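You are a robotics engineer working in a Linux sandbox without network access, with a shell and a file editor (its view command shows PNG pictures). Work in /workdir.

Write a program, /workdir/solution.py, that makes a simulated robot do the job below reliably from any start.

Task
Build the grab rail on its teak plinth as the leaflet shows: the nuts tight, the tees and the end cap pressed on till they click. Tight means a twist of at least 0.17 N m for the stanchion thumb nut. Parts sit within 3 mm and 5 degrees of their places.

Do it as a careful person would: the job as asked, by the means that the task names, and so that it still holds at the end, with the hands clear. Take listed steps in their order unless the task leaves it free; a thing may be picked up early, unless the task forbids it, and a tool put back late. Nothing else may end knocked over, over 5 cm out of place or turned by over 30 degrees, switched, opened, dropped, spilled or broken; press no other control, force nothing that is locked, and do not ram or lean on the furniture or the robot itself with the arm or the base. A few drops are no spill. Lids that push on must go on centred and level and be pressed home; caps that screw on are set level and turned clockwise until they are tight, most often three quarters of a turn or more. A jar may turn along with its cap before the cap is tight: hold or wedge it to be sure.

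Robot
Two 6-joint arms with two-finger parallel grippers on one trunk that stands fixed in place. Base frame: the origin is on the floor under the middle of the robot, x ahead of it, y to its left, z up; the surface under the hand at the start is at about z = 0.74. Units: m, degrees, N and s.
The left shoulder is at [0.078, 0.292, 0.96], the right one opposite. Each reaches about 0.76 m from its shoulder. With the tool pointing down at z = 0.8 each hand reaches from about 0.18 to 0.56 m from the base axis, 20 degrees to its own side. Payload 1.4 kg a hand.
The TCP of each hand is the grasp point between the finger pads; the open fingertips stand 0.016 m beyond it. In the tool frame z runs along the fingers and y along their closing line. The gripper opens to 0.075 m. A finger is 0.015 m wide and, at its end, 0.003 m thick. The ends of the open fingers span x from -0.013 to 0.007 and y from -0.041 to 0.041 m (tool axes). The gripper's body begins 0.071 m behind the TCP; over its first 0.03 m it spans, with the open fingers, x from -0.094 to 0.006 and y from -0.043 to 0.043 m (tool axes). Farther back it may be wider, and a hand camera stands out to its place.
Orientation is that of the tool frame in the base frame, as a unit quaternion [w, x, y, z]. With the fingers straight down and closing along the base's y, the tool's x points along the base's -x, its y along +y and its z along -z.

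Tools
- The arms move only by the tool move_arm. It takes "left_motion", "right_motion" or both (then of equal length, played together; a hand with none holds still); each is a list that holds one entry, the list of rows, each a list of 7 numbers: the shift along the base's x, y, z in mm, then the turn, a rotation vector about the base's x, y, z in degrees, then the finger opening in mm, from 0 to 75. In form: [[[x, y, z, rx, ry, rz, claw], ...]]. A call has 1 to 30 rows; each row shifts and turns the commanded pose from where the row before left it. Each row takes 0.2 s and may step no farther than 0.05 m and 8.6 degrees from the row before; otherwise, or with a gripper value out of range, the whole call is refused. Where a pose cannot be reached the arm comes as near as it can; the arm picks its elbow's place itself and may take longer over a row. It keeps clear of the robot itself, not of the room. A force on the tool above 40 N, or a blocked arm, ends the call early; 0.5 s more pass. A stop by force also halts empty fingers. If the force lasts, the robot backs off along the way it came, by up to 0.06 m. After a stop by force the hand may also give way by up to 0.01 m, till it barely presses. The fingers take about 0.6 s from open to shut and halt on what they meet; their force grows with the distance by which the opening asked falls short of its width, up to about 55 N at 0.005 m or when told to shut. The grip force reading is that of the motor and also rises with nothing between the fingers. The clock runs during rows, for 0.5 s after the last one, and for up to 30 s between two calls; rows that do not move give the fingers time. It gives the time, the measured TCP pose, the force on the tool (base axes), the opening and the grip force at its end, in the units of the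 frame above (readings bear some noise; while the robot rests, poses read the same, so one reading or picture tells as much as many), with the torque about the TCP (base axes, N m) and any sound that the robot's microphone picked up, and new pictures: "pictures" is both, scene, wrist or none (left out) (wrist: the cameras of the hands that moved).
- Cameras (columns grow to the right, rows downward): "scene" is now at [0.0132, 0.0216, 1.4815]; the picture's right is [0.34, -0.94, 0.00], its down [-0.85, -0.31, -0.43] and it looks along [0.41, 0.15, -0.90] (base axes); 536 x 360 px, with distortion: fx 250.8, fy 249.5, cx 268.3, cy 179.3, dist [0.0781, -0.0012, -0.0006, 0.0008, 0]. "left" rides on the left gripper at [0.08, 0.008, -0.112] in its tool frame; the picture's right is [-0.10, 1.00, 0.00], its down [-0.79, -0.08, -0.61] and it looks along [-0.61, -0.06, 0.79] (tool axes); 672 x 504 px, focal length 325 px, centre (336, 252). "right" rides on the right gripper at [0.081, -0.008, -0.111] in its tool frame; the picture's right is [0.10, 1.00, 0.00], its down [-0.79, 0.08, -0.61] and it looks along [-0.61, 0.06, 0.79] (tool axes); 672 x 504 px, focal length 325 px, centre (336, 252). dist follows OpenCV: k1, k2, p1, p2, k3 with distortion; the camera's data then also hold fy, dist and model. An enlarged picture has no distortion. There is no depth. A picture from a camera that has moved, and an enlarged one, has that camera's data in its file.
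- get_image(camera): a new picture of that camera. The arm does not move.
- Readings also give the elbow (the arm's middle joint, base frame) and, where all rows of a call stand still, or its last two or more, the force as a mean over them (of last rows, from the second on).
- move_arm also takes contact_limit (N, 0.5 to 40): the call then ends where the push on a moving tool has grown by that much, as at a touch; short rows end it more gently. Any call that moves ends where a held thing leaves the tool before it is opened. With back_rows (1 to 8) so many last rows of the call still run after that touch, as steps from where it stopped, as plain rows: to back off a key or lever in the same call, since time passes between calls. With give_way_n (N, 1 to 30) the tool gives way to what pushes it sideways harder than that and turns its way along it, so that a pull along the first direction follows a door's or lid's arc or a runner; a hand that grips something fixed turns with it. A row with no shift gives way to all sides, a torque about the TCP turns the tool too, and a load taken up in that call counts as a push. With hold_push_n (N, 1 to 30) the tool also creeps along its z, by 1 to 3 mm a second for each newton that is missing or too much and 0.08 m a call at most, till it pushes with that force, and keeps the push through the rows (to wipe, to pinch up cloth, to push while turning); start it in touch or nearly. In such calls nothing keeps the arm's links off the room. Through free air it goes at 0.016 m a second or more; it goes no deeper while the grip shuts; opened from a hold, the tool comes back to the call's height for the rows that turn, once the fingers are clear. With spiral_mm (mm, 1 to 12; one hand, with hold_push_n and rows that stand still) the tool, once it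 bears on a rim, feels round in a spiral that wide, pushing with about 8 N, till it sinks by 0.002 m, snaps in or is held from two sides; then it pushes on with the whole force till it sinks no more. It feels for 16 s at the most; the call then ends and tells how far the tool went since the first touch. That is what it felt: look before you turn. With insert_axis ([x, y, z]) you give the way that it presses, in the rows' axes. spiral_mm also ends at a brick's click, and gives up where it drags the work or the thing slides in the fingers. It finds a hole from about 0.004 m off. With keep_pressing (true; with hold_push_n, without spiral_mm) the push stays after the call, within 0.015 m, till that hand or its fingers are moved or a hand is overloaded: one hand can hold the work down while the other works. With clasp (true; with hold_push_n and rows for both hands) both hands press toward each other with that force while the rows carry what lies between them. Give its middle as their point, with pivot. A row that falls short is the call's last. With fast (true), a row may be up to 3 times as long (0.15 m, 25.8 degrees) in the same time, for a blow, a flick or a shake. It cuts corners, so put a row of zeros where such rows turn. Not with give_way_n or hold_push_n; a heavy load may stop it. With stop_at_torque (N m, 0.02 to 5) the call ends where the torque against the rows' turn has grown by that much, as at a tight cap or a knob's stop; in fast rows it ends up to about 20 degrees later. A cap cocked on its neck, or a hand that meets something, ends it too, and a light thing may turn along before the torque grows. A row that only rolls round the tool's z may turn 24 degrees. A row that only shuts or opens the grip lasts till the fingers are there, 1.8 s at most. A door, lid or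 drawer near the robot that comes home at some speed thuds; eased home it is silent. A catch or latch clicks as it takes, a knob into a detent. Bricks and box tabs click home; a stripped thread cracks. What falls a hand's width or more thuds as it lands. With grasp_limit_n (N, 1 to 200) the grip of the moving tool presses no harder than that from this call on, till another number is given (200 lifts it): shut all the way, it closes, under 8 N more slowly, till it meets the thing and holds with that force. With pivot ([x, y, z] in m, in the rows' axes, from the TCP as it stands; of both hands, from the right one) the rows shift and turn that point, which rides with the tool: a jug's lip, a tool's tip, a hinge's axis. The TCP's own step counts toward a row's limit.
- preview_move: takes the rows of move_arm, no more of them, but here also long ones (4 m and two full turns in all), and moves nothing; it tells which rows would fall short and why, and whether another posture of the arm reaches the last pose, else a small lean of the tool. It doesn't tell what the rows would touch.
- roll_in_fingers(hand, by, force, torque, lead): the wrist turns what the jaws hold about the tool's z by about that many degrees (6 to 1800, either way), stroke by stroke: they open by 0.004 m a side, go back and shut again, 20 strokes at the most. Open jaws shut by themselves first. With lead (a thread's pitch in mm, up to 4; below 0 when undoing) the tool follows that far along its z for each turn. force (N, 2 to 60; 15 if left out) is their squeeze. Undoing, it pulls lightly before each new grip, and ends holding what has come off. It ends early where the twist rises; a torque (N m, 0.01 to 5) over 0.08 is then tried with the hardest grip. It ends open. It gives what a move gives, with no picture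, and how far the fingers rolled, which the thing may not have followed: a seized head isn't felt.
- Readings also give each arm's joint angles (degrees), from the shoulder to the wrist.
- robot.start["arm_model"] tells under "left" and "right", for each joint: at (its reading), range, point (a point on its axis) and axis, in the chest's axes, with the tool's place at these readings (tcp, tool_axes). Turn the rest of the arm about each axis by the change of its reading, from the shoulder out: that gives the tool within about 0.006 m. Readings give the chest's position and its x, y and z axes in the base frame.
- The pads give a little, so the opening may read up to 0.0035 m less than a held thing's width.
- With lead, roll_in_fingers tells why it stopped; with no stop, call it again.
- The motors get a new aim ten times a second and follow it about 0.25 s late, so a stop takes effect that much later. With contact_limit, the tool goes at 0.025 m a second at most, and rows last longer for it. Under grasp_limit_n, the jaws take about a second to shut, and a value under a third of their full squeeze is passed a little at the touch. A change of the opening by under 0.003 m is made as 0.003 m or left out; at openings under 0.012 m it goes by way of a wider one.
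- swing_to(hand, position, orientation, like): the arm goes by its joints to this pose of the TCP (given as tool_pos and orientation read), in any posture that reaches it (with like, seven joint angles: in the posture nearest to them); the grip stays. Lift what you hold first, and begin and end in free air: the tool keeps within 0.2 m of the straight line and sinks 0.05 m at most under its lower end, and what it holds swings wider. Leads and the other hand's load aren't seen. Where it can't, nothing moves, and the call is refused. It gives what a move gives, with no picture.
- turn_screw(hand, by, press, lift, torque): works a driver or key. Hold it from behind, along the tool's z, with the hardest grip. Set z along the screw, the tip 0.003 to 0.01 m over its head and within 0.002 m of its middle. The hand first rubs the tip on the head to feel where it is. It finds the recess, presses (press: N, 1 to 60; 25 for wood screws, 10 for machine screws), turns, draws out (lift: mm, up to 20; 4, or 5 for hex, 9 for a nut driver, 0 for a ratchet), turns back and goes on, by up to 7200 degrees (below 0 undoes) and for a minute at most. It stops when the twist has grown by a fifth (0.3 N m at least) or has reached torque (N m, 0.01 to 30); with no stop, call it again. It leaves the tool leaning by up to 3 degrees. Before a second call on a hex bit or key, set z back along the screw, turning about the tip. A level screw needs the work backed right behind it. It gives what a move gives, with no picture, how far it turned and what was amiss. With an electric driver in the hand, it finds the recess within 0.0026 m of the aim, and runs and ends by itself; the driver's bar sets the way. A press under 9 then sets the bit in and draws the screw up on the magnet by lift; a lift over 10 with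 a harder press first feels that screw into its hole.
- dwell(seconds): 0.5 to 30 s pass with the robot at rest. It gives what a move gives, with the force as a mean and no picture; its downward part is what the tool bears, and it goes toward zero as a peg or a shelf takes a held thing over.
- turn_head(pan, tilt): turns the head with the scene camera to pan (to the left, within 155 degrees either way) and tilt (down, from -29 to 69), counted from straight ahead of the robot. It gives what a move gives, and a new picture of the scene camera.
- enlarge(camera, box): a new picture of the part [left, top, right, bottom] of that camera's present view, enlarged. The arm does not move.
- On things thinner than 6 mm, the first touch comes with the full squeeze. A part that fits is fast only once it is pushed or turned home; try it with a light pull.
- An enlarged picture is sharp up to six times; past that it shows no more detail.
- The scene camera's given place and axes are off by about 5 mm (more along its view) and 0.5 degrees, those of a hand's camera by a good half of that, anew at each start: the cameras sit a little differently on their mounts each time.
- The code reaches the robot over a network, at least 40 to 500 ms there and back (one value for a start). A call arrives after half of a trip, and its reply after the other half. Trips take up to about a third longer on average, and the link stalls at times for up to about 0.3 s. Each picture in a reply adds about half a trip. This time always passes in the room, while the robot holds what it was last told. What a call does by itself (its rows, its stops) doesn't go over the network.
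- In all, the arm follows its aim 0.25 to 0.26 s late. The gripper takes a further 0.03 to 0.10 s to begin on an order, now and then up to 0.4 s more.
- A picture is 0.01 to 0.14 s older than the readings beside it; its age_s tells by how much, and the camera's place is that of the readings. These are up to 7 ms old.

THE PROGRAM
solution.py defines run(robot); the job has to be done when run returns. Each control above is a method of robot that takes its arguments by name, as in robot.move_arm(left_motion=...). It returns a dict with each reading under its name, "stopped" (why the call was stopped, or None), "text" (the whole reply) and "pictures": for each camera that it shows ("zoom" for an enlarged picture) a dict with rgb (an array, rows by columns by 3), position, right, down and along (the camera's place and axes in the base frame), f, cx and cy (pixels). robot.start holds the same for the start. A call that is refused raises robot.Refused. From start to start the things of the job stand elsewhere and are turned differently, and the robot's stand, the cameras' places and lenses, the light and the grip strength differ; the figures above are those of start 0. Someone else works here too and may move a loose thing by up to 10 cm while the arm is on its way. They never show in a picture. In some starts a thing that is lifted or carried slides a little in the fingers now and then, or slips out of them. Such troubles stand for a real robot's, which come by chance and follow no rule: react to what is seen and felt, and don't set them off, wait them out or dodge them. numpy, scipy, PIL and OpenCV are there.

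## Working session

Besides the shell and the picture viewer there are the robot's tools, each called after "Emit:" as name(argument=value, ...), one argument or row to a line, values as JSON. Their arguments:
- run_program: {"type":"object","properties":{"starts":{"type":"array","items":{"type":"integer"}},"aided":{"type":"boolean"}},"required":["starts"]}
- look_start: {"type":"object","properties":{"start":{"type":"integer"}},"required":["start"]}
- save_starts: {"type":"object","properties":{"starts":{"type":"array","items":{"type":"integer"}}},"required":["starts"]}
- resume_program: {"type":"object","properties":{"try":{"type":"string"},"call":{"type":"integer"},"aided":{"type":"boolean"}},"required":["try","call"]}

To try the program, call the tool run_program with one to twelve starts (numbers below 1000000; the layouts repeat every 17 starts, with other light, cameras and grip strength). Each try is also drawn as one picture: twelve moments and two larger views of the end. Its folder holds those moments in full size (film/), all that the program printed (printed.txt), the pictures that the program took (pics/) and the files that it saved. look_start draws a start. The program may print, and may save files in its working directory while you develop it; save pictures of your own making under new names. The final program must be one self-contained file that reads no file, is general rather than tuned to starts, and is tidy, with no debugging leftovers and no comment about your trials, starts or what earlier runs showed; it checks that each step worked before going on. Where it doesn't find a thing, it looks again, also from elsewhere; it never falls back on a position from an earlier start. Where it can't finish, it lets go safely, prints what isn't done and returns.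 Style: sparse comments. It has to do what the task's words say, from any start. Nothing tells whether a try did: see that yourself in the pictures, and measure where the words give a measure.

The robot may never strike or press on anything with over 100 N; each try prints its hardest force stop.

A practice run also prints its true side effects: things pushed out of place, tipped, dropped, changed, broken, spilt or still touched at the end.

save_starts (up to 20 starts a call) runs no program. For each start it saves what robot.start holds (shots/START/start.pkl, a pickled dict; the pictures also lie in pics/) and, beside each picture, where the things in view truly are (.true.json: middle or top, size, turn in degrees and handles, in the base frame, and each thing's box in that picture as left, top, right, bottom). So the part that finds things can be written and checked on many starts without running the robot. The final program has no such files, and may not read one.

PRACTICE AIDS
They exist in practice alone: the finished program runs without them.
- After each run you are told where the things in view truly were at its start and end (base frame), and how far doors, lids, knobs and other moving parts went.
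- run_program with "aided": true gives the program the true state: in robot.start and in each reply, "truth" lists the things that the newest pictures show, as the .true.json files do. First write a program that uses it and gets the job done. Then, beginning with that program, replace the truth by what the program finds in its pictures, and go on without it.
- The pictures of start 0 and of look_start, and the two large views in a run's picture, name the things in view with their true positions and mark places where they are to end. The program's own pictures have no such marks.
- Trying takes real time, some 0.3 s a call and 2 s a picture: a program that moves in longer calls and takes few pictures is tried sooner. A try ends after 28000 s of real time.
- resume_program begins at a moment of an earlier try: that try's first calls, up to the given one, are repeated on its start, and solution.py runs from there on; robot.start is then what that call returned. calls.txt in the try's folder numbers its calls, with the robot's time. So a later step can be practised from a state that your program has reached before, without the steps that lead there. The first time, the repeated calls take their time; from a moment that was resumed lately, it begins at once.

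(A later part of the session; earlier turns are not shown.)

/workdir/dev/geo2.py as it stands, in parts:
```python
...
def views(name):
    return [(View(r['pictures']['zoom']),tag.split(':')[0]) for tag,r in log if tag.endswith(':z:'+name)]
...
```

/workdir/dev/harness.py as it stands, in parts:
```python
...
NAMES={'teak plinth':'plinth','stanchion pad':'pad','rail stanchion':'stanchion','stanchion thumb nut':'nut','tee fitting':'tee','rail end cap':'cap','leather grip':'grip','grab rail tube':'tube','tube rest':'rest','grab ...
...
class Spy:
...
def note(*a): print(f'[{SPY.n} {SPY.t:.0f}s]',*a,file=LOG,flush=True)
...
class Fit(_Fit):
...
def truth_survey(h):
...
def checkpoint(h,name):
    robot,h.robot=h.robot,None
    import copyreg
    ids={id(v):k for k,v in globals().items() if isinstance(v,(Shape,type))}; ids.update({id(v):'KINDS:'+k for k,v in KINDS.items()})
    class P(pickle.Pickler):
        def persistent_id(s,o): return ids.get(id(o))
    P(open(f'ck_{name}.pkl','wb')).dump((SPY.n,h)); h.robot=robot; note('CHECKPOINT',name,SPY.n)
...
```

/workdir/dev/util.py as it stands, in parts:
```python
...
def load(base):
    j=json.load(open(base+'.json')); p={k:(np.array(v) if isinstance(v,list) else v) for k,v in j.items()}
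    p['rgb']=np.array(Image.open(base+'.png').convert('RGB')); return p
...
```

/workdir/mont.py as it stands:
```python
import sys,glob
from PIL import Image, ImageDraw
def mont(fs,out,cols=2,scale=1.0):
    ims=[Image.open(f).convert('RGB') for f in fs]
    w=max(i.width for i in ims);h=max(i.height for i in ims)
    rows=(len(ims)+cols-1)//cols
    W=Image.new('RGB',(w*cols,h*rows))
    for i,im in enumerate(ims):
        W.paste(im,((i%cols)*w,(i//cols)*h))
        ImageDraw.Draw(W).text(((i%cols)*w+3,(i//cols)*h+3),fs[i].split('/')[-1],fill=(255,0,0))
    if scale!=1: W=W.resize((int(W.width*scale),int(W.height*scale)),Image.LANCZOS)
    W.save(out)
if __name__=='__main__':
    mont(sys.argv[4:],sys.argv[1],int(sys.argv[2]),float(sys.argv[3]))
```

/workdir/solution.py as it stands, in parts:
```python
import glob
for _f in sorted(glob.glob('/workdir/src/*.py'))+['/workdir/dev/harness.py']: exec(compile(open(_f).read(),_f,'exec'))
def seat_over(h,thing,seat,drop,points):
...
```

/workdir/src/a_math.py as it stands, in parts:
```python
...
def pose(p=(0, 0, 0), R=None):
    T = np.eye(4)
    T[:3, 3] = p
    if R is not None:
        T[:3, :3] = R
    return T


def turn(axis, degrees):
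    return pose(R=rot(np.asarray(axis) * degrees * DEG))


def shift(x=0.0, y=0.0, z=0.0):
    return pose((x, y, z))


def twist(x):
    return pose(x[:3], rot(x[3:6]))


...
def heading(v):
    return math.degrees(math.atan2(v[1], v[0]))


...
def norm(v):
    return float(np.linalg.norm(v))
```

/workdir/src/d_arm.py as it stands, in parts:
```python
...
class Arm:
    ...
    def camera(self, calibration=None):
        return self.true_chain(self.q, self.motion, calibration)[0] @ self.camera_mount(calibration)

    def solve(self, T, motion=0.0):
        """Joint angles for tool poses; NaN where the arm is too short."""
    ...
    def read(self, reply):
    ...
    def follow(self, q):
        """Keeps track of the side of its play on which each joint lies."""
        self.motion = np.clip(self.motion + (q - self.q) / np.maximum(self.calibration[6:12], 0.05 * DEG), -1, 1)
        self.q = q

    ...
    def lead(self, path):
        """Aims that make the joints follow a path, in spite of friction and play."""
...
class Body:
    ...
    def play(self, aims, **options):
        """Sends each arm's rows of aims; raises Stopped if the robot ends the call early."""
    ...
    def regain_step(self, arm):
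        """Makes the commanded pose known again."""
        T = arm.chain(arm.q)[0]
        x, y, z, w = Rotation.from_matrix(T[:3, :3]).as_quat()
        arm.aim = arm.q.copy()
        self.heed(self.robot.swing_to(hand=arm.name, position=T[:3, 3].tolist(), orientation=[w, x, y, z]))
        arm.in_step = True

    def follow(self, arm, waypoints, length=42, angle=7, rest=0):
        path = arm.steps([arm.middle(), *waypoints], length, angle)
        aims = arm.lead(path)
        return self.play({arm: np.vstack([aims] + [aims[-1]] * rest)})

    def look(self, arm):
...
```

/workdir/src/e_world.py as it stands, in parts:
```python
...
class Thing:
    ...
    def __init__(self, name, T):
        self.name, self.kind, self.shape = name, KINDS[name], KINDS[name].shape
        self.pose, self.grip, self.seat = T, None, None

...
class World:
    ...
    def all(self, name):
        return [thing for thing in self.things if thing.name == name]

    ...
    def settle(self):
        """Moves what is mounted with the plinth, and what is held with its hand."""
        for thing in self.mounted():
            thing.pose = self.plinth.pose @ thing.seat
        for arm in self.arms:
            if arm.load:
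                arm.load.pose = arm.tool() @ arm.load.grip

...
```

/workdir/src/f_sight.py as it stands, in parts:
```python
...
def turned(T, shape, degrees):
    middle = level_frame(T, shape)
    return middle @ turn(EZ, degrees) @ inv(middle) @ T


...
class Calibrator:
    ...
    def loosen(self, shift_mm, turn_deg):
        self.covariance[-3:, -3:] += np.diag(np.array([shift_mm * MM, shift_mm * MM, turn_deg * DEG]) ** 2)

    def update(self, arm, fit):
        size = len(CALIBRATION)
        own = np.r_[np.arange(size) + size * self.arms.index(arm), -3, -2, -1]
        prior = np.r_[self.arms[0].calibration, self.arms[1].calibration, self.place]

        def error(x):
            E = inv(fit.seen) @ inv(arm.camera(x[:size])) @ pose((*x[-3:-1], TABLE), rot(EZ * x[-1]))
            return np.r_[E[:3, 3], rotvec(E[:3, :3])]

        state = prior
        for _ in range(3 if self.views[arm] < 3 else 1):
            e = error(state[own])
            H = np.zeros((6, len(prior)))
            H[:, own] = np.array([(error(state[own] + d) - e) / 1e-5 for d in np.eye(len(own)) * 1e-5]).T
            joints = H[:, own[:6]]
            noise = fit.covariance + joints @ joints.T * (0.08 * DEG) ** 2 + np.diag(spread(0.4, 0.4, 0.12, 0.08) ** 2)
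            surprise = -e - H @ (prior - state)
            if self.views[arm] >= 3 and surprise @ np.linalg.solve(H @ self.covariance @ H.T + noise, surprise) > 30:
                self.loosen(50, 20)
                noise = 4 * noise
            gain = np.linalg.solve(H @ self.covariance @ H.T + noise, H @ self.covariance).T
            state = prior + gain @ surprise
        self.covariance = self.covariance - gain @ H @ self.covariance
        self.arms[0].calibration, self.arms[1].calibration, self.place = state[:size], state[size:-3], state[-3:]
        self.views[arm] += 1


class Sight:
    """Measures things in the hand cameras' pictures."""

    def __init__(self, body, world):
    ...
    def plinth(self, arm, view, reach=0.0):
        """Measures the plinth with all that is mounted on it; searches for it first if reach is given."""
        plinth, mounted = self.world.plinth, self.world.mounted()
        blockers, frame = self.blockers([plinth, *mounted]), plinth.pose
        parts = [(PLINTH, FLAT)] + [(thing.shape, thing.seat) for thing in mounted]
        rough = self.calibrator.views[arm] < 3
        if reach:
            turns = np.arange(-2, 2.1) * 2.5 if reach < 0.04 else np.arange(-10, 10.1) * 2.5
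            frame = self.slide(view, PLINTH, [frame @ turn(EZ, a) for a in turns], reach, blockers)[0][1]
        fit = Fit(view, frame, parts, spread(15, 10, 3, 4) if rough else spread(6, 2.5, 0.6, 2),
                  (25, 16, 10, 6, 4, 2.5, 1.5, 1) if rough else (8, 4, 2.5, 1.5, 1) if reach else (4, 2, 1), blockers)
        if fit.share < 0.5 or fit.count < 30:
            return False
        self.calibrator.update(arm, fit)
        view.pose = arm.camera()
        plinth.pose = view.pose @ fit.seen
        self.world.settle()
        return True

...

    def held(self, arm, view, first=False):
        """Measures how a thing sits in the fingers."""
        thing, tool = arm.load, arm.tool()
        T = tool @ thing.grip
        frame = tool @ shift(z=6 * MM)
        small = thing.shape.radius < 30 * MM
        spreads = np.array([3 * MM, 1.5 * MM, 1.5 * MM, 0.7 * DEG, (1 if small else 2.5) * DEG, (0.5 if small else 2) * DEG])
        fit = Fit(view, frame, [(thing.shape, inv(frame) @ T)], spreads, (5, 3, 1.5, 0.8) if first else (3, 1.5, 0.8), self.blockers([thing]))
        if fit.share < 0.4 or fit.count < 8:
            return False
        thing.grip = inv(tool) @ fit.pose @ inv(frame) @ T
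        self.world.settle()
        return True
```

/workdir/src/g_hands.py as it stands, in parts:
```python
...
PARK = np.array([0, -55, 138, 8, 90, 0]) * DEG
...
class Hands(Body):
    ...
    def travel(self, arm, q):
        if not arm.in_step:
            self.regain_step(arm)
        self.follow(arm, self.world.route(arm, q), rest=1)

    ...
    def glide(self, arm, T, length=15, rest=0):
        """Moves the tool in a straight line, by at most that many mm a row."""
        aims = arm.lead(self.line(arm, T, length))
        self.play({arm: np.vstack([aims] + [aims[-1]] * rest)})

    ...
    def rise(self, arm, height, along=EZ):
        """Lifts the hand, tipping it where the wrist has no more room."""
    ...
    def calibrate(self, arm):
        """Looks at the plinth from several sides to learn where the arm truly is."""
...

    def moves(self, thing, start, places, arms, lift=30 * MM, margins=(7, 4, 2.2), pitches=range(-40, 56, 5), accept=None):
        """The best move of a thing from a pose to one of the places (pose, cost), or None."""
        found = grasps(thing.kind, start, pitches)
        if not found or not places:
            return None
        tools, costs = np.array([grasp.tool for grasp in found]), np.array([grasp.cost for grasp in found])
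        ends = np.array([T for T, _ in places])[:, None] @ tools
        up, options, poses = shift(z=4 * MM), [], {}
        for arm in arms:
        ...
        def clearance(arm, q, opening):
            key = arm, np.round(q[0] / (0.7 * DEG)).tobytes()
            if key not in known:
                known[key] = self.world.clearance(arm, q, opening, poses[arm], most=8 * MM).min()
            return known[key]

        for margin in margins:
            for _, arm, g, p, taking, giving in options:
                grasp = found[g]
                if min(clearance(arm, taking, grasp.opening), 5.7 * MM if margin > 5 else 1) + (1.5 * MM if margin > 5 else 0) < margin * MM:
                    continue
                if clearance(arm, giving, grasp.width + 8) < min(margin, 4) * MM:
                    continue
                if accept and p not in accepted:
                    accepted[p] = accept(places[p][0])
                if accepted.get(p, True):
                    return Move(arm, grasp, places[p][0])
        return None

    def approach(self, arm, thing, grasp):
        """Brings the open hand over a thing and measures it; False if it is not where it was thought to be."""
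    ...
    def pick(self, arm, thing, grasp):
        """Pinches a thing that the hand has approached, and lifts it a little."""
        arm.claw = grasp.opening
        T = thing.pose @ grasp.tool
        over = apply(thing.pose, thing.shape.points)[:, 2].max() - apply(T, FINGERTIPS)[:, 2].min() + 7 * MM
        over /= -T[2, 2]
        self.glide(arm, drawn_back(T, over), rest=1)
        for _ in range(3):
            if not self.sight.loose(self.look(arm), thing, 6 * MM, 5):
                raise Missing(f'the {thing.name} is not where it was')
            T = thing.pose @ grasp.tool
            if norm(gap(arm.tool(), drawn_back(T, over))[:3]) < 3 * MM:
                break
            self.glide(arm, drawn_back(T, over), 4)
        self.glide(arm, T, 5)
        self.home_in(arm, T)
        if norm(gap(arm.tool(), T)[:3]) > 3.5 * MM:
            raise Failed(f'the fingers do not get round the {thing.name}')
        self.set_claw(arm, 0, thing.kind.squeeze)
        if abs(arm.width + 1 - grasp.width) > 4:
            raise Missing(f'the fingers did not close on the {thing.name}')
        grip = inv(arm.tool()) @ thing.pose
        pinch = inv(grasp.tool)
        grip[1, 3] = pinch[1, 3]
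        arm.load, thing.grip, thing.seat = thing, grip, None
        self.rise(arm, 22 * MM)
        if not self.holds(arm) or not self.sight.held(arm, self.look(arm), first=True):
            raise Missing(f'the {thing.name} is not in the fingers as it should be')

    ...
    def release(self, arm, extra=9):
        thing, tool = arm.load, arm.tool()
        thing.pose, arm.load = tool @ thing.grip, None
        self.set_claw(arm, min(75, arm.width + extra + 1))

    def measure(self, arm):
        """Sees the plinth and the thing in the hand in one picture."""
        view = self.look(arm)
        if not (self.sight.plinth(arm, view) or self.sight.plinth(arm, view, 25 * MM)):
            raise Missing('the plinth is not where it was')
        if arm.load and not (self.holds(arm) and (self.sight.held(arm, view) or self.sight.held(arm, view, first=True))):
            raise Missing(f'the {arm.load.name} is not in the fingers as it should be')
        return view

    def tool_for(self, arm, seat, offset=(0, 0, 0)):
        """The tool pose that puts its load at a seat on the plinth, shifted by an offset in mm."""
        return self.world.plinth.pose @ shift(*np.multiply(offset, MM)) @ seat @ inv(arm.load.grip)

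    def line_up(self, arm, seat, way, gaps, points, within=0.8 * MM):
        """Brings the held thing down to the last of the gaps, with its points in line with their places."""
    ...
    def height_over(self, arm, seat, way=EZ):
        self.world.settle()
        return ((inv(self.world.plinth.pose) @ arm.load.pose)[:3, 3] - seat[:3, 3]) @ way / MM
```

Emit:
run_program(
  starts=[1,7],
  aided=true,
)

```text
start 1: the program crashed; ended at 156 s after 95 calls; force stops 0; side effects: wj stanchion0 is still touched; picture: runs/016_start1/film.png
truly, at the start (base frame, m): teak plinth middle [0.355, 0.025, 0.763], turned -90.0 degrees; stanchion pad middle [0.345, 0.222, 0.744], turned -91.0 degrees; rail stanchion middle [0.341, 0.292, 0.773], turned -84.0 degrees; stanchion pad middle [0.324, -0.204, 0.744], turned -103.0 degrees; rail stanchion middle [0.338, -0.282, 0.773], turned -93.0 degrees; leather grip middle [0.532, 0.015, 0.769], turned 176.0 degrees; grab rail tube middle [0.475, 0.027, 0.764], turned 176.0 degrees; tee fitting middle [0.57, 0.338, 0.755], turned 41.0 degrees; tee fitting middle [0.445, -0.162, 0.755], turned -105.0 degrees; stanchion thumb nut middle [0.445, 0.344, 0.747], turned -58.0 degrees; stanchion thumb nut middle [0.653, 0.214, 0.747], turned -174.0 degrees; stanchion thumb nut middle [0.565, -0.311, 0.747], turned 158.0 degrees; stanchion thumb nut middle [0.548, -0.124, 0.747], turned -65.0 degrees; rail end cap middle [0.442, -0.264, 0.753], turned 65.0 degrees; tube rest middle [0.504, 0.017, 0.755], turned -94.0 degrees; teal vinyl pleat middle [0.29, -0.418, 0.756], turned 0.0 degrees
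truly, at the end (base frame, m): teak plinth middle [0.355, 0.025, 0.763], turned -90.0 degrees; stanchion pad middle [0.354, 0.125, 0.767], turned -90.0 degrees; rail stanchion middle [0.351, 0.131, 0.834], turned -90.0 degrees; stanchion pad middle [0.353, -0.075, 0.79], turned -89.0 degrees; rail stanchion middle [0.338, -0.282, 0.773], turned -93.0 degrees; leather grip middle [0.532, 0.015, 0.769], turned 176.0 degrees; grab rail tube middle [0.475, 0.027, 0.764], turned 176.0 degrees; tee fitting middle [0.57, 0.338, 0.755], turned 41.0 degrees; tee fitting middle [0.445, -0.162, 0.755], turned -105.0 degrees; stanchion thumb nut middle [0.445, 0.344, 0.747], turned -58.0 degrees; stanchion thumb nut middle [0.653, 0.214, 0.747], turned -174.0 degrees; stanchion thumb nut middle [0.565, -0.311, 0.747], turned 158.0 degrees; stanchion thumb nut middle [0.548, -0.124, 0.747], turned -65.0 degrees; rail end cap middle [0.442, -0.264, 0.753], turned 65.0 degrees; tube rest middle [0.504, 0.017, 0.755], turned -94.0 degrees; grab rail leaflet middle [0.693, -0.063, 0.873], turned -90.0 degrees
pad 1 height -1.8229763607022567 [0.1 0.5 3.3]
pad -1 height 16.607278734935413 [ 1.2  1.  11.2]
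Traceback (most recent call last):
  File "solution.py", line 23, in run
    a,seat=seat_over(h,thing,seat,46-z,np.array([[.05,0,0],[-.05,0,0]]))
           ~~~~~~~~~^^^^^^^^^^^^^^^^^^^^^^^^^^^^^^^^^^^^^^^^^^^^^^^^^^^^
  File "solution.py", line 10, in seat_over
    h.travel(a,a.solve(h.tool_for(a,seat,(0,0,drop+20)))); h.measure(a)
                                                           ~~~~~~~~~^^^
  File "/workdir/src/g_hands.py", line 192, in measure
    raise Missing('the plinth is not where it was')
<run_path>.Missing: the plinth is not where it was

start 7: the program crashed; ended at 163 s after 132 calls; force stops 0; side effects: none; picture: runs/016_start7/film.png
truly, at the start (base frame, m): teak plinth middle [0.429, 0.027, 0.763], turned -97.0 degrees; stanchion pad middle [0.453, 0.221, 0.744], turned -91.0 degrees; rail stanchion middle [0.41, 0.319, 0.773], turned 124.0 degrees; stanchion pad middle [0.528, -0.174, 0.744], turned -98.0 degrees; rail stanchion middle [0.438, -0.248, 0.773], turned -89.0 degrees; leather grip middle [0.622, 0.028, 0.769], turned 179.0 degrees; grab rail tube middle [0.564, 0.037, 0.764], turned 179.0 degrees; tee fitting middle [0.531, 0.332, 0.755], turned -27.0 degrees; tee fitting middle [0.584, -0.27, 0.755], turned -152.0 degrees; stanchion thumb nut middle [0.596, 0.245, 0.747], turned 30.0 degrees; stanchion thumb nut middle [0.646, 0.255, 0.747], turned 72.0 degrees; stanchion thumb nut middle [0.759, -0.186, 0.747], turned 155.0 degrees; stanchion thumb nut middle [0.458, -0.302, 0.747], turned 110.0 degrees; rail end cap middle [0.654, -0.191, 0.753], turned -56.0 degrees; teal vinyl pleat middle [0.39, -0.418, 0.756], turned 0.0 degrees; blue vinyl bolster middle [0.475, -0.418, 0.759], turned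 0.0 degrees
truly, at the end (base frame, m): teak plinth middle [0.429, 0.027, 0.763], turned -97.0 degrees; stanchion pad middle [0.441, 0.126, 0.767], turned -96.0 degrees; rail stanchion middle [0.441, 0.125, 0.804], turned 83.0 degrees; stanchion pad middle [0.417, -0.072, 0.767], turned -97.0 degrees; rail stanchion middle [0.44, -0.247, 0.773], turned -95.0 degrees; leather grip middle [0.622, 0.028, 0.769], turned 179.0 degrees; grab rail tube middle [0.564, 0.037, 0.764], turned 179.0 degrees; tee fitting middle [0.531, 0.332, 0.755], turned -27.0 degrees; tee fitting middle [0.584, -0.27, 0.755], turned -152.0 degrees; stanchion thumb nut middle [0.596, 0.245, 0.747], turned 30.0 degrees; stanchion thumb nut middle [0.646, 0.255, 0.747], turned 72.0 degrees; stanchion thumb nut middle [0.759, -0.186, 0.747], turned 155.0 degrees; stanchion thumb nut middle [0.458, -0.302, 0.747], turned 110.0 degrees; rail end cap middle [0.654, -0.191, 0.753], turned -56.0 degrees; blue vinyl bolster middle [0.475, -0.418, 0.759], turned 0.0 degrees; teal vinyl pleat middle [0.39, -0.418, 0.756], turned 0.0 degrees
pad 1 height -0.6247430069826545 [-0.1 -0.5  2.8]
pad -1 height -2.8176108573545258 [0.4 1.2 1.9]
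stanchion 1 height 13.46236300522266 [ 1.8 -2.2  9.8]
Traceback (most recent call last):
  File "solution.py", line 23, in run
    a,seat=seat_over(h,thing,seat,46-z,np.array([[.05,0,0],[-.05,0,0]]))
           ~~~~~~~~~^^^^^^^^^^^^^^^^^^^^^^^^^^^^^^^^^^^^^^^^^^^^^^^^^^^^
  File "solution.py", line 10, in seat_over
    h.travel(a,a.solve(h.tool_for(a,seat,(0,0,drop+20)))); h.measure(a)
    ~~~~~~~~^^^^^^^^^^^^^^^^^^^^^^^^^^^^^^^^^^^^^^^^^^^^^
  File "/workdir/src/g_hands.py", line 31, in travel
    self.follow(arm, self.world.route(arm, q), rest=1)
    ~~~~~~~~~~~^^^^^^^^^^^^^^^^^^^^^^^^^^^^^^^^^^^^^^^
  File "/workdir/src/d_arm.py", line 209, in follow
    return self.play({arm: np.vstack([aims] + [aims[-1]] * rest)})
           ~~~~~~~~~^^^^^^^^^^^^^^^^^^^^^^^^^^^^^^^^^^^^^^^^^^^^^^
  File "/workdir/src/d_arm.py", line 195, in play
    raise Stopped(reply['stopped'])
<run_path>.Stopped: stopped in row 4 (right hand): the held thing left the tool; the commanded pose is now the measured one
```

```bash
cd /workdir; tail -n +14 runs/016_start1/notes.txt | cut -c1-170 | head -120
```

```text
[26 54s] plan pad left 0.0 0.018354415893554688
[29 62s]    fit pad share 0.97 n 165 [ 0.3 -0.  -0.9] [0.  0.3 0.3]
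[29 62s]    fit pad share 0.97 n 165 [ 0.3 -0.  -0.9] [ 0.   0.3 -1.7]
[29 62s] plan pad left 0.0 0.2853701114654541
[31 64s]    fit pad share 0.97 n 158 [-0.8 -0.2  0.5] [0.  0.  0.1]
[31 64s]    fit pad share 0.97 n 158 [-0.8 -0.2  0.5] [ 0.  0. -2.]
[33 67s]    fit pad share 0.96 n 183 [ 0.7 -0.1 -1. ] [ 0.   0.1 -0.1]
[33 67s]    fit pad share 0.96 n 183 [ 0.7 -0.1 -1. ] [0.  0.1 1.9]
[40 76s]    fit pad share 0.95 n 155 [ 0.2  1.  -0.5] [-0.1 -0.   0.1]
[40 76s] held [-2.   1.  -0.7  0.1 -0.3  0.1] 40.9
[42 79s]    fit plinth share 0.92 n 124 [-1.6 -1.1  0.3] [ 0.1  0.1 -0.2]
[42 79s]    fit pad share 0.94 n 153 [-0.3 -0.1  0.3] [-0.1 -0.2 -0. ]
[44 81s]    fit plinth share 0.91 n 119 [ 0.5 -0.2 -0.4] [ 0.1  0.1 -0.1]
[44 81s]    fit pad share 0.92 n 150 [-0.   0.1  0. ] [-0.  0.  0.]
[46 83s]    fit plinth share 0.90 n 119 [1.  0.7 0.7] [0.1 0.  0.2]
[46 83s]    fit pad share 0.93 n 152 [ 0.  -0.   0.1] [ 0. -0. -0.]
[46 83s] line_up 0 [-0.3  0.3 25.2 -0.3  0.5 24.8] [0.1 0.2 0.1]
[50 90s]    fit plinth share 0.75 n 238 [ 0.2  0.6 -0.4] [-0.4 -0.2  0.1]
[50 90s] plan pad right 0.0 0.019953012466430664
[53 98s]    fit pad share 0.89 n 154 [ 0.6  0.5 -1.8] [0.  0.  0.4]
[53 98s]    fit pad share 0.89 n 154 [ 0.6  0.5 -1.8] [ 0.   0.  -1.7]
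[53 98s] plan pad right 0.0 0.3284142017364502
[55 100s]    fit pad share 0.89 n 147 [-0.3  0.5 -0.1] [-0.  -0.   0.1]
[55 100s]    fit pad share 0.89 n 147 [-0.3  0.5 -0.1] [ 0. -0. -2.]
[57 103s]    fit pad share 0.92 n 178 [ 0.1  0.3 -0.3] [-0.  -0.1 -0.5]
[57 103s]    fit pad share 0.92 n 178 [ 0.1  0.3 -0.3] [-0.  -0.1  1.6]
[59 104s]    fit pad share 0.92 n 180 [-0.3  0.4 -0.1] [ 0.  -0.1  0.1]
[59 104s]    fit pad share 0.92 n 180 [-0.3  0.4 -0.1] [ 0.  -0.1 -2. ]
[61 106s]    fit pad share 0.90 n 180 [-0.7  0.4  0.6] [-0.  -0.1  0. ]
[61 106s]    fit pad share 0.90 n 180 [-0.7  0.4  0.6] [-0.  -0.1 -2. ]
[67 113s]    fit pad share 0.88 n 148 [-0.4  0.8  0.3] [-0.1 -0.1 -0.1]
[67 113s] held [-0.9  0.8  0.2 -0.1 -0.2  0.1] 40.9
[69 116s]    fit plinth share 0.84 n 160 [-3.1 -1.1  0.3] [-0.4  0.3 -0.1]
[69 116s]    fit pad share 0.87 n 147 [-0.2  0.2  0.3] [0.1 0.2 0. ]
[71 119s]    fit plinth share 0.83 n 146 [0.4 0.9 0.5] [-0.1 -0.   0. ]
[71 119s]    fit pad share 0.87 n 147 [-0.1  0.1  0.3] [0.1 0.  0. ]
[73 121s]    fit plinth share 0.85 n 143 [-0.2  0.2  0.3] [-0.2  0.  -0. ]
[73 121s]    fit pad share 0.82 n 139 [ 0.   0.1 -0.2] [-0.  -0.5 -0. ]
[73 121s] line_up 0 [-2.1 -2.4 23.9 -2.1 -2.  23.6] [0.2 0.2 0.2]
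[75 123s]    fit plinth share 0.87 n 152 [-0.5 -0.1 -0.4] [-0.2  0.   0.2]
[75 123s]    fit pad share 0.86 n 148 [-0.1 -0.   0.6] [-0.   0.6  0.1]
[75 123s] line_up 1 [-0.1 -0.6 24.7 -0.1 -0.2 25.8] [-0.2 -0.6  0.2]
[79 130s]    fit plinth share 0.50 n 187 [-0.2  0.5  1.1] [0.3 0.  0. ]
[79 130s]    fit plinth share 0.56 n 213 [-0.3 -0.   2.6] [-1.4 -0.  -0.2]
[79 130s] plan stanchion left 0.0 0.0503695011138916
[82 138s]    fit stanchion share 0.91 n 184 [-0.2 -0.3  1. ] [ 0.   0.3 -0. ]
[82 138s]    fit stanchion share 0.91 n 184 [-0.2  0.7  1. ] [ 0.   0.3 -1.9]
[82 138s] plan stanchion left 0.0 0.058775901794433594
[84 140s]    fit stanchion share 0.90 n 176 [0.1 0.4 0.3] [0.1 0.  0.3]
[84 140s]    fit stanchion share 0.90 n 176 [0.1 0.4 0.3] [ 0.1  0.  -1.6]
[86 143s]    fit stanchion share 0.93 n 193 [ 0.4 -0.7 -0.6] [-0.   0.1  0. ]
[86 143s]    fit stanchion share 0.92 n 192 [ 0.4  0.2 -0.6] [-0.   0.1  1.9]
[93 152s]    fit stanchion share 0.91 n 143 [-0.2  0.9 -0.2] [ 0.3  0.2 -0.5]
[93 152s] held [-1.2  0.7  0.1  0.2  0.  -0.3] 21.2
[95 155s]    fit plinth share 0.43 n 124 [-0.4 -2.1 -3.8] [ 0.2  0.  -0. ]
[95 155s]    fit plinth share 0.43 n 124 [ 1.6 -1.2 -3.7] [ 0.2  0.  -0. ]
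```

View /workdir/runs/016_start1/film.png

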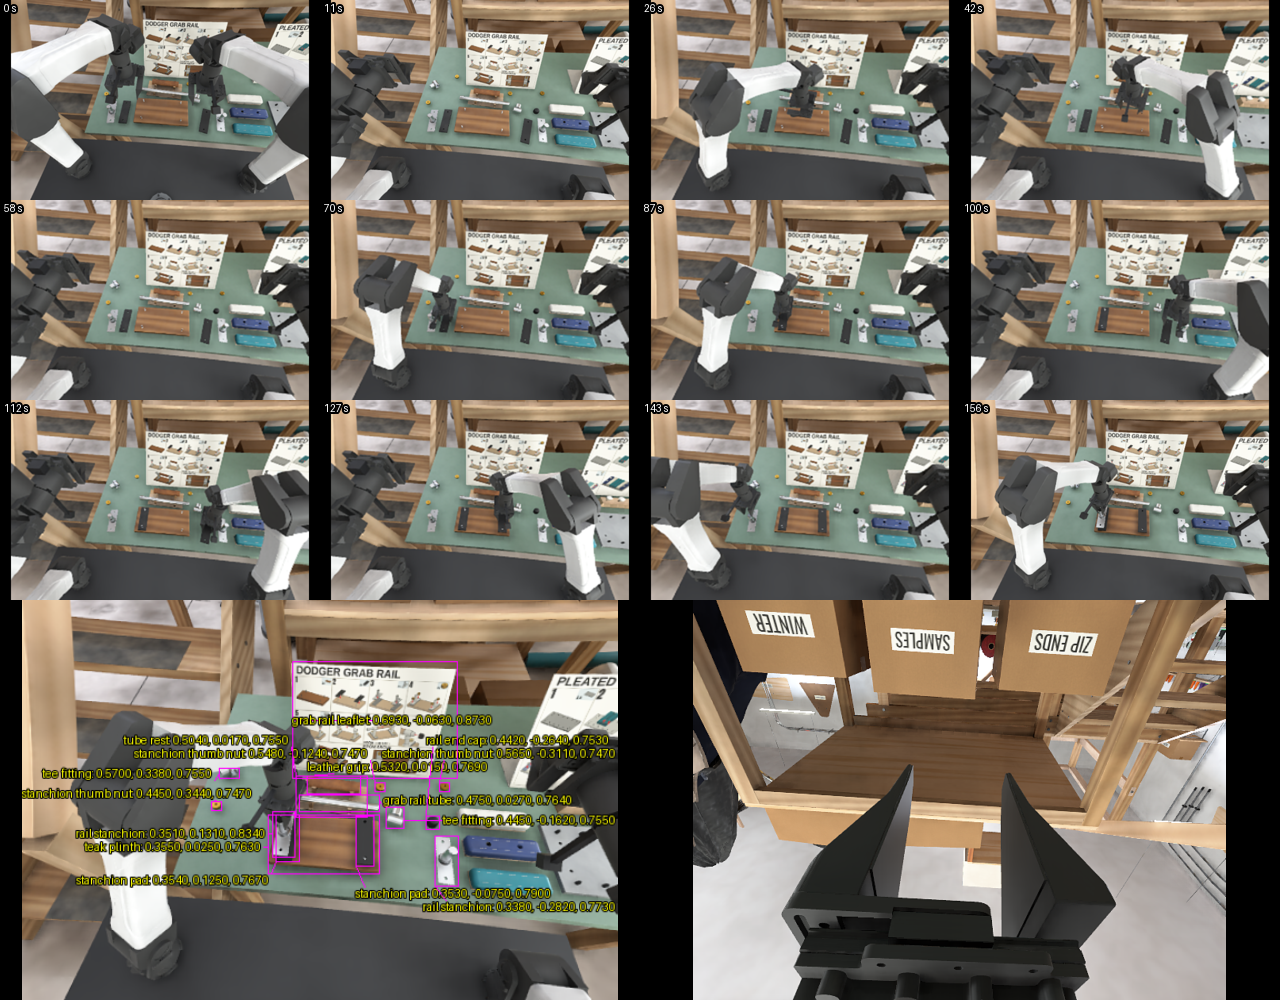

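```bash
cd /workdir; python3 mont.py pics/m.png 2 1.0 runs/016_start1/fits/00{46,75,79,95}.jpg; tail -n 45 runs/016_start7/notes.txt | cut -c1-170
```

```text
[82 110s]    fit stanchion share 0.90 n 175 [ 0.5  0.3 -0. ] [ 0.1 -0.2 -2.1]
[84 112s]    fit stanchion share 0.84 n 173 [-0.3 -0.2 -0.2] [-0.  -0.  -0.5]
[84 112s]    fit stanchion share 0.84 n 173 [-0.3 -0.2 -0.2] [-0.  -0.   1.4]
[91 119s]    fit stanchion share 0.81 n 141 [-1.2 -0.  -0.5] [ 0.1  0.6 -0.7]
[91 119s] held [-0.5 -0.2 -0.2  0.1  0.7 -0.7] 21.4
[93 122s]    fit plinth share 0.86 n 274 [-0.  -0.9 -0.9] [-0.2 -0.2 -0.2]
[93 122s]    fit stanchion share 0.52 n 95 [0.8 0.8 0.4] [-0.4  3.2 -3.7]
[95 123s]    fit plinth share 0.87 n 263 [2.2 1.5 0.7] [-0.1  0.   0.3]
[95 123s]    fit stanchion share 0.55 n 100 [-0.4 -0.2  0.4] [-0.1  0.8 -0.6]
[97 125s]    fit plinth share 0.86 n 254 [ 0.2  0.8 -0.5] [ 0.1 -0.   0.1]
[97 125s]    fit stanchion share 0.51 n 93 [-0.3 -0.4  0.2] [-0.2  0.4  0. ]
[97 125s] line_up 0 [-5.5  0.  21.1 -5.5 -0.3 23.3] [-0.2 -1.2 -0.2]
[99 127s]    fit plinth share 0.87 n 258 [-0.5  0.2 -0.8] [0.  0.1 0. ]
[99 127s]    fit stanchion share 0.49 n 89 [ 0.2 -0.3  0.6] [-0.1 -0.6 -0.3]
[99 127s] line_up 1 [-5.4  0.1 20.9 -5.4 -0.8 22.2] [ 0.  -0.7 -0.5]
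[101 129s]    fit plinth share 0.87 n 257 [0.4 0.6 0. ] [ 0.1 -0.   0. ]
[101 129s]    fit stanchion share 0.69 n 127 [ 0.4 -0.6  2.1] [-0.2 -1.7 -0.9]
[101 129s] line_up 2 [-4.6 -0.6 19.5 -4.6 -2.5 18.9] [ 0.9  0.4 -1. ]
[103 132s]    fit plinth share 0.85 n 250 [-1.5 -1.9  0.3] [ 0.   0.  -0.3]
[103 132s]    fit stanchion share 0.89 n 163 [1.3 0.2 1.6] [ 0.6 -2.  -0.7]
[103 132s] line_up 3 [-4.8 -0.5 16.1 -4.8 -2.7 15.8] [ 2.   0.2 -1.3]
[105 134s]    fit plinth share 0.87 n 251 [-0.1 -0.7  0.3] [-0.  -0.  -0.1]
[105 134s]    fit stanchion share 0.88 n 162 [0.1 0.1 0.1] [ 0.1 -0.1 -0. ]
[105 134s] line_up 4 [-2.8  0.6 15.4 -2.8  1.  16.3] [ 0.2 -0.5  0.2]
[107 136s]    fit plinth share 0.87 n 268 [-0.2 -0.4  0.4] [-0.1 -0.2  0.1]
[107 136s]    fit stanchion share 0.87 n 161 [ 0.1  0.1 -0.1] [-0.  0.  0.]
[107 136s] line_up 5 [-1.4 -0.3 15.1 -1.4 -0.1 16.4] [-0.3 -0.7  0.1]
[109 137s]    fit plinth share 0.89 n 274 [1.5 0.9 0.8] [-0.3 -0.2  0.2]
[109 137s]    fit stanchion share 0.88 n 161 [-0.   0.1 -0. ] [ 0. -0. -0.]
[113 142s]    fit plinth share 0.79 n 408 [-0.6  0.9 -0.1] [0.5 0.5 0.1]
[113 142s] plan stanchion right 0.04000000000000001 0.06044340133666992
[116 149s]    fit stanchion share 0.94 n 185 [ 1.1  0.7 -1.4] [-0.1 -0.3  0.6]
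[116 149s]    fit stanchion share 0.94 n 185 [ 1.1  0.7 -1.4] [-0.1 -0.3 -1.3]
[116 149s] plan stanchion right 0.04000000000000001 0.0572812557220459
[118 150s]    fit stanchion share 0.93 n 183 [0.3 0.8 0.3] [-0.1 -0.1 -0. ]
[118 150s]    fit stanchion share 0.93 n 183 [ 0.3 -0.2  0.3] [-0.1 -0.1  1.9]
[120 152s]    fit stanchion share 0.93 n 181 [ 0.1  0.5 -0. ] [-0.2  0.1 -0.1]
[120 152s]    fit stanchion share 0.93 n 181 [ 0.1  0.5 -0. ] [-0.2  0.1  1.8]
[122 153s]    fit stanchion share 0.90 n 177 [ 0.4 -0.   0.1] [-0.   0.1 -0.3]
[122 153s]    fit stanchion share 0.90 n 177 [ 0.4 -0.   0.1] [-0.   0.1  1.6]
[124 154s]    fit stanchion share 0.88 n 180 [-0.1  0.1  0.2] [-0.   0.   0.1]
[124 154s]    fit stanchion share 0.88 n 180 [-0.1  0.1  0.2] [-0.   0.  -1.8]
[131 161s]    fit stanchion share 0.90 n 160 [-1.4 -0.3  0.3] [-0.1  0.4 -0.2]
[131 161s] held [-1.9 -0.2  0.9  0.1  0.2 -0.3] 21.4
[132 163s] REPLY move_arm stopped in row 4 (right hand): the held thing left the tool; the commanded pose is now the measured one
```

View /workdir/pics/m.png

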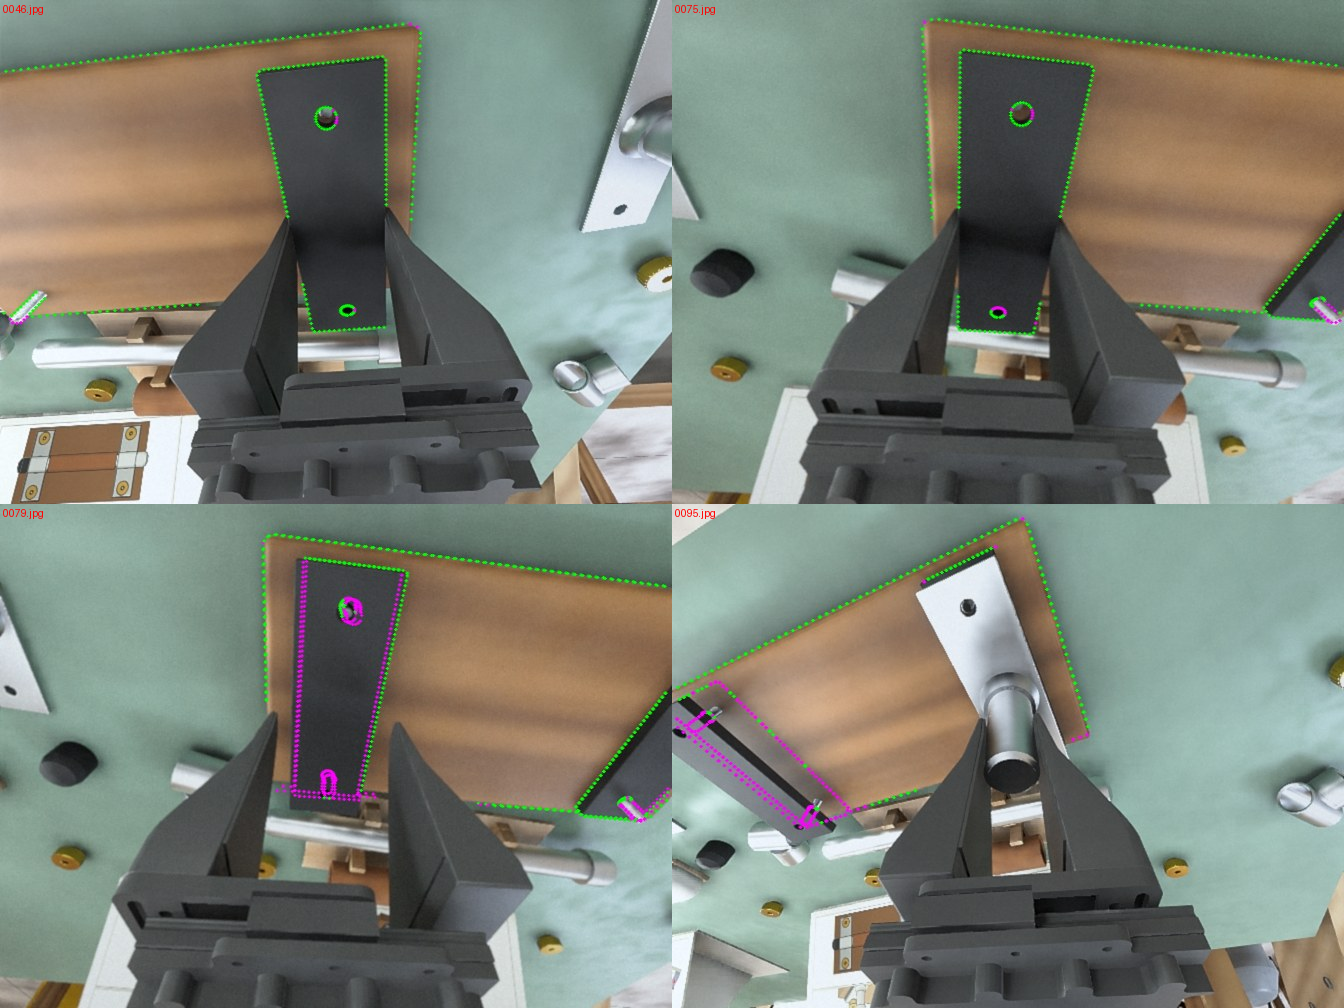

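```bash
cd /workdir; mkdir -p bak; cp -r src bak/src_0; python3 - <<'E'
import json,glob
f=sorted(glob.glob('/workdir/runs/016_start1/pics/*'))
print(f[:6],len(f))
print(open('/workdir/shots/1/pics/000_scene.true.json').read()[:900] if glob.glob('/workdir/shots/1/pics/000_scene.true.json') else glob.glob('/workdir/shots/1/pics/*'))
E
head -30 runs/016_start1/calls.txt | cut -c1-150; du -sh runs
```

```text
['/workdir/runs/016_start1/pics/000_left.json', '/workdir/runs/016_start1/pics/000_left.png', '/workdir/runs/016_start1/pics/000_right.json', '/workdir/runs/016_start1/pics/000_right.png', '/workdir/runs/016_start1/pics/000_scene.json', '/workdir/runs/016_start1/pics/000_scene.png'] 76
{"time_s": 0.0, "things": [{"name": "teak plinth", "centre": [0.355, 0.025, 0.763], "size": [0.28, 0.144, 0.046], "yaw": -90.0, "tilt": 0, "foot_top_z": [0.74, 0.786], "box": [220, 176, 319, 228]}, {"name": "stanchion pad", "centre": [0.345, 0.222, 0.744], "size": [0.042, 0.132, 0.008], "yaw": -91.0, "tilt": 0, "foot_top_z": [0.74, 0.748], "box": [193, 181, 216, 223]}, {"name": "rail stanchion", "centre": [0.341, 0.292, 0.773], "size": [0.038, 0.128, 0.066], "yaw": -84.0, "tilt": 0, "foot_top_z": [0.74, 0.806], "box": [171, 182, 190, 221]}, {"name": "stanchion pad", "centre": [0.324, -0.204, 0.744], "size": [0.042, 0.132, 0.008], "yaw": -103.0, "tilt": 0, "foot_top_z": [0.74, 0.748], "box": [338, 195, 360, 241]}, {"name": "rail stanchion", "centre": [0.338, -0.282, 0.773], "size": [0.038, 0.128, 0.066], "yaw": -93.0, "tilt": 0, "foot_top_z": [0.74, 0.806], "box": [368, 195, 389, 237]}, {
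1 3.5 s move_arm
2 4.7 s swing_to
3 8.3 s move_arm
4 9.4 s swing_to
5 10.8 s turn_head
6 15.0 s move_arm
7 15.3 s get_image
8 18.6 s move_arm
9 19.0 s get_image
10 21.9 s move_arm
11 22.2 s get_image
12 26.5 s move_arm
13 26.8 s get_image
14 30.1 s move_arm
15 30.5 s get_image
16 34.7 s move_arm
17 38.6 s move_arm
18 39.0 s get_image
19 42.2 s move_arm
20 42.6 s get_image
21 45.6 s move_arm
22 46.0 s get_image
23 50.3 s move_arm
24 50.6 s get_image
25 53.8 s move_arm
26 54.2 s get_image
27 58.4 s move_arm
28 62.3 s move_arm
29 62.6 s get_image
30 64.5 s move_arm
536M	runs
```

```bash
cd /workdir; df -h . | tail -1; rm -rf runs/00[1-8]_*/pics runs/01[0-4]_*/pics; du -sh runs; python3 - <<'E'
p='src/f_sight.py'; s=open(p).read()
s=s.replace('''    def update(self, arm, fit):
        size''','''    def update(self, arm, fit):
        """Takes in a view; gives the plinth's most likely pose in that camera."""
        size''')
s=s.replace('''            gain = np.linalg.solve(H @ self.covariance @ H.T + noise, H @ self.covariance).T
            state = prior + gain @ surprise
''','''            total = H @ self.covariance @ H.T + noise
            gain = np.linalg.solve(total, H @ self.covariance).T
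            state = prior + gain @ surprise
''')
s=s.replace('''        self.views[arm] += 1
''','''        self.views[arm] += 1
        return fit.seen @ twist(-fit.covariance @ np.linalg.solve(total, surprise))

    def plinth(self):
        return pose((*self.place[:2], TABLE), rot(EZ * self.place[2]))
''')
s=s.replace('''        blockers, frame = self.blockers([plinth, *mounted]), plinth.pose
''','''        blockers, frame = self.blockers([plinth, *mounted]), self.calibrator.plinth()
''')
s=s.replace('''        self.calibrator.update(arm, fit)
        view.pose = arm.camera()
        plinth.pose = view.pose @ fit.seen
''','''        seen = self.calibrator.update(arm, fit)
        view.pose = arm.camera()
        plinth.pose = view.pose @ seen
''')
s=s.replace("(8, 4, 2.5, 1.5, 1) if reach else (4, 2, 1)","(8, 4, 2.5, 1.5, 1) if reach else (5, 3, 1.5, 1)")
old=s[s.index('    def held(self'):]
new='''    def held(self, arm, view):
        """Measures how a thing sits in the fingers, where it may have slid or turned."""
        thing, tool = arm.load, arm.tool()
        frame, blockers = tool @ shift(z=6 * MM), self.blockers([thing])
        part = [(thing.shape, inv(frame) @ tool @ thing.grip)]
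        small = thing.shape.radius < 30 * MM
        spreads = np.array([3 * MM, 1.5 * MM, 1.5 * MM, 0.7 * DEG, (1 if small else 2.5) * DEG, (0.5 if small else 2) * DEG])
        fit = Fit(view, frame, part, spreads, (3, 1.5, 0.8), blockers)
        if fit.share < thing.share - 0.06:
            slips = [shift(x * MM, 0, z * MM) @ turn(EY, tip) for x, z, tip in itertools.product((-5, 0, 5), (0, 5, 10), (0, -9, 9))]
            for slip in slips[::3] if small else slips:
                other = Fit(view, frame @ slip, part, spreads * (1, 1, 2, 1, 2, 2), (6, 4, 2.5, 1.5, 0.8), blockers)
                fit = other if other.share > fit.share + 0.04 and other.count > 0.7 * fit.count else fit
                if fit.share > thing.share:
                    break
        if fit.share < 0.5 or fit.count < 8:
            return False
        thing.grip, thing.share = inv(tool) @ fit.pose @ part[0][1], fit.share
        self.world.settle()
        return True
'''
s=s.replace(old,new)
open(p,'w').write(s)
p='src/e_world.py'; s=open(p).read()
s=s.replace("self.pose, self.grip, self.seat = T, None, None","self.pose, self.grip, self.seat, self.share = T, None, None, 0.0")
open(p,'w').write(s)
p='src/g_hands.py'; s=open(p).read()
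s=s.replace("arm.load, thing.grip, thing.seat = thing, grip, None","arm.load, thing.grip, thing.seat, thing.share = thing, grip, None, 0.8")
s=s.replace("self.look(arm), first=True)","self.look(arm))").replace("(self.sight.held(arm, view) or self.sight.held(arm, view, first=True))","self.sight.held(arm, view)")
s=s.replace('''                if min(clearance(arm, taking, grasp.opening), 5.7 * MM if margin > 5 else 1) + (1.5 * MM if margin > 5 else 0) < margin * MM:
''','''                if clearance(arm, taking, grasp.opening) < margin * MM:
''').replace("margins=(7, 4, 2.2)","margins=(5.5, 3.5, 2)")
s+='''
    def wiggle(self, arm, T, way, radius):
        """Moves the tool from side to side of a pose, in a spiral."""
        u = np.cross(way, EX if abs(way[0]) < 0.7 else EZ)
        s = np.linspace(0, 1, 26)
        ring = radius * np.sqrt(s) * np.exp(1j * 2 * math.pi * 3.2 * np.sqrt(s))
        offsets = [z.real * u + z.imag * np.cross(way, u) for z in (*ring, ring[-1] / 2, 0j)]
        aims = arm.lead(arm.solve(np.array([shift(*offset) @ T for offset in offsets])))
        self.play({arm: aims})
'''
open(p,'w').write(s)
E
cat >> dev/harness.py <<'E'
def nearest_truth(thing):
    c=[t for t in SPY.truth if NAMES.get(t['name'])==thing.name]
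    return min(c,key=lambda t:norm(t['centre']-thing.middle)) if c else None
_measure=Hands.measure
def _m(h,arm):
    v=_measure(h,arm); P=nearest_truth(h.world.plinth)
    if P:
        ep=h.world.plinth.middle-P['centre']; t=arm.load and nearest_truth(arm.load)
        if t: e=arm.load.middle-t['centre']; note('TRUTH',arm.name,arm.load.name,'rel',(e-ep)/MM,'plinth',ep/MM,'yaw %.0f'%heading(-arm.tool()[:3,0]))
    return v
Hands.measure=_m
E
cat > dev/p1.py <<'E'
import glob
for _f in sorted(glob.glob('/workdir/src/*.py'))+['/workdir/dev/harness.py']: exec(compile(open(_f).read(),_f,'exec'))
def seat_over(h,thing,seat,drop,points):
    places=[(h.world.plinth.pose@seat@turn(EZ,a),0) for a in ((0,180) if thing.name!='nut' else range(0,360,10))]
    for _ in range(3):
        t=time.time(); m=h.moves(thing,thing.pose,places,h.arms,lift=(drop+20)*MM); note('plan',thing.name,m.arm.name,m.grasp.cost,time.time()-t)
        if h.approach(m.arm,thing,m.grasp): break
    a=m.arm; h.pick(a,thing,m.grasp); note('held',gap(inv(m.grasp.tool),thing.grip)/np.repeat([MM,DEG],3),a.width)
    seat=seat@turn(EZ,round(heading((inv(seat)@inv(h.world.plinth.pose)@m.place)[:3,0])/10)*10)
    h.travel(a,a.solve(h.tool_for(a,seat,(0,0,drop+20)))); h.measure(a)
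    h.line_up(a,seat,EZ,(drop+9,drop+3),points)
    return a,seat
def run(robot):
    global SPY
    SPY=robot=Spy(robot); h=Hands(robot)
    for a in h.arms: h.follow(a,[PARK]); h.regain_step(a)
    truth_survey(h)
    for a in h.arms:
        h.calibrate(a); note(a.calibration[:15]/DEG,a.calibration[15:18]/MM)
    for name,z in(('pad',23),('stanchion',31)):
        for side in SIDES:
            seat=shift(0,side*.1,z*MM); thing=max([t for t in h.world.all(name) if t.seat is None],key=lambda t:side*t.pose[1,3])
            drop=46-z; pts=np.array([[.05,0,0],[-.05,0,0]])
            a,seat=seat_over(h,thing,seat,drop,pts)
            for k in range(3):
                off=np.array([(0,0),(0,0),(0,0)][k] if side>0 or k else (2.5,-1.5))
                h.glide(a,h.tool_for(a,seat,(*off,drop-8)),2.5,rest=1); r=h.height_over(a,seat); h.measure(a); note('ENTRY',name,side,drop,r,h.height_over(a,seat),a.force)
                if h.height_over(a,seat)>drop-4:
                    h.wiggle(a,h.tool_for(a,seat,(*off,drop-8)),EZ,4*MM); h.sight.calibrator.loosen(2,1); r=h.height_over(a,seat); h.measure(a); note('WIGGLE',r,h.height_over(a,seat),a.force)
                if h.height_over(a,seat)<drop-4: break
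                h.line_up(a,seat,EZ,(drop+6,drop+3),pts)
            h.glide(a,h.tool_for(a,seat,(0,0,-2)),3); print(name,side,k,'height %.1f'%h.height_over(a,seat),a.force)
            h.release(a); thing.seat=seat; h.sight.calibrator.loosen(2,1); h.rise(a,45*MM,-a.tool()[:3,2]); h.measure(a)
    checkpoint(h,'nuts'); print(robot.n)
E
cp dev/p1.py solution.py
```

```text
/dev/vda        252G  2.1G   80G   3% /
417M	runs
```

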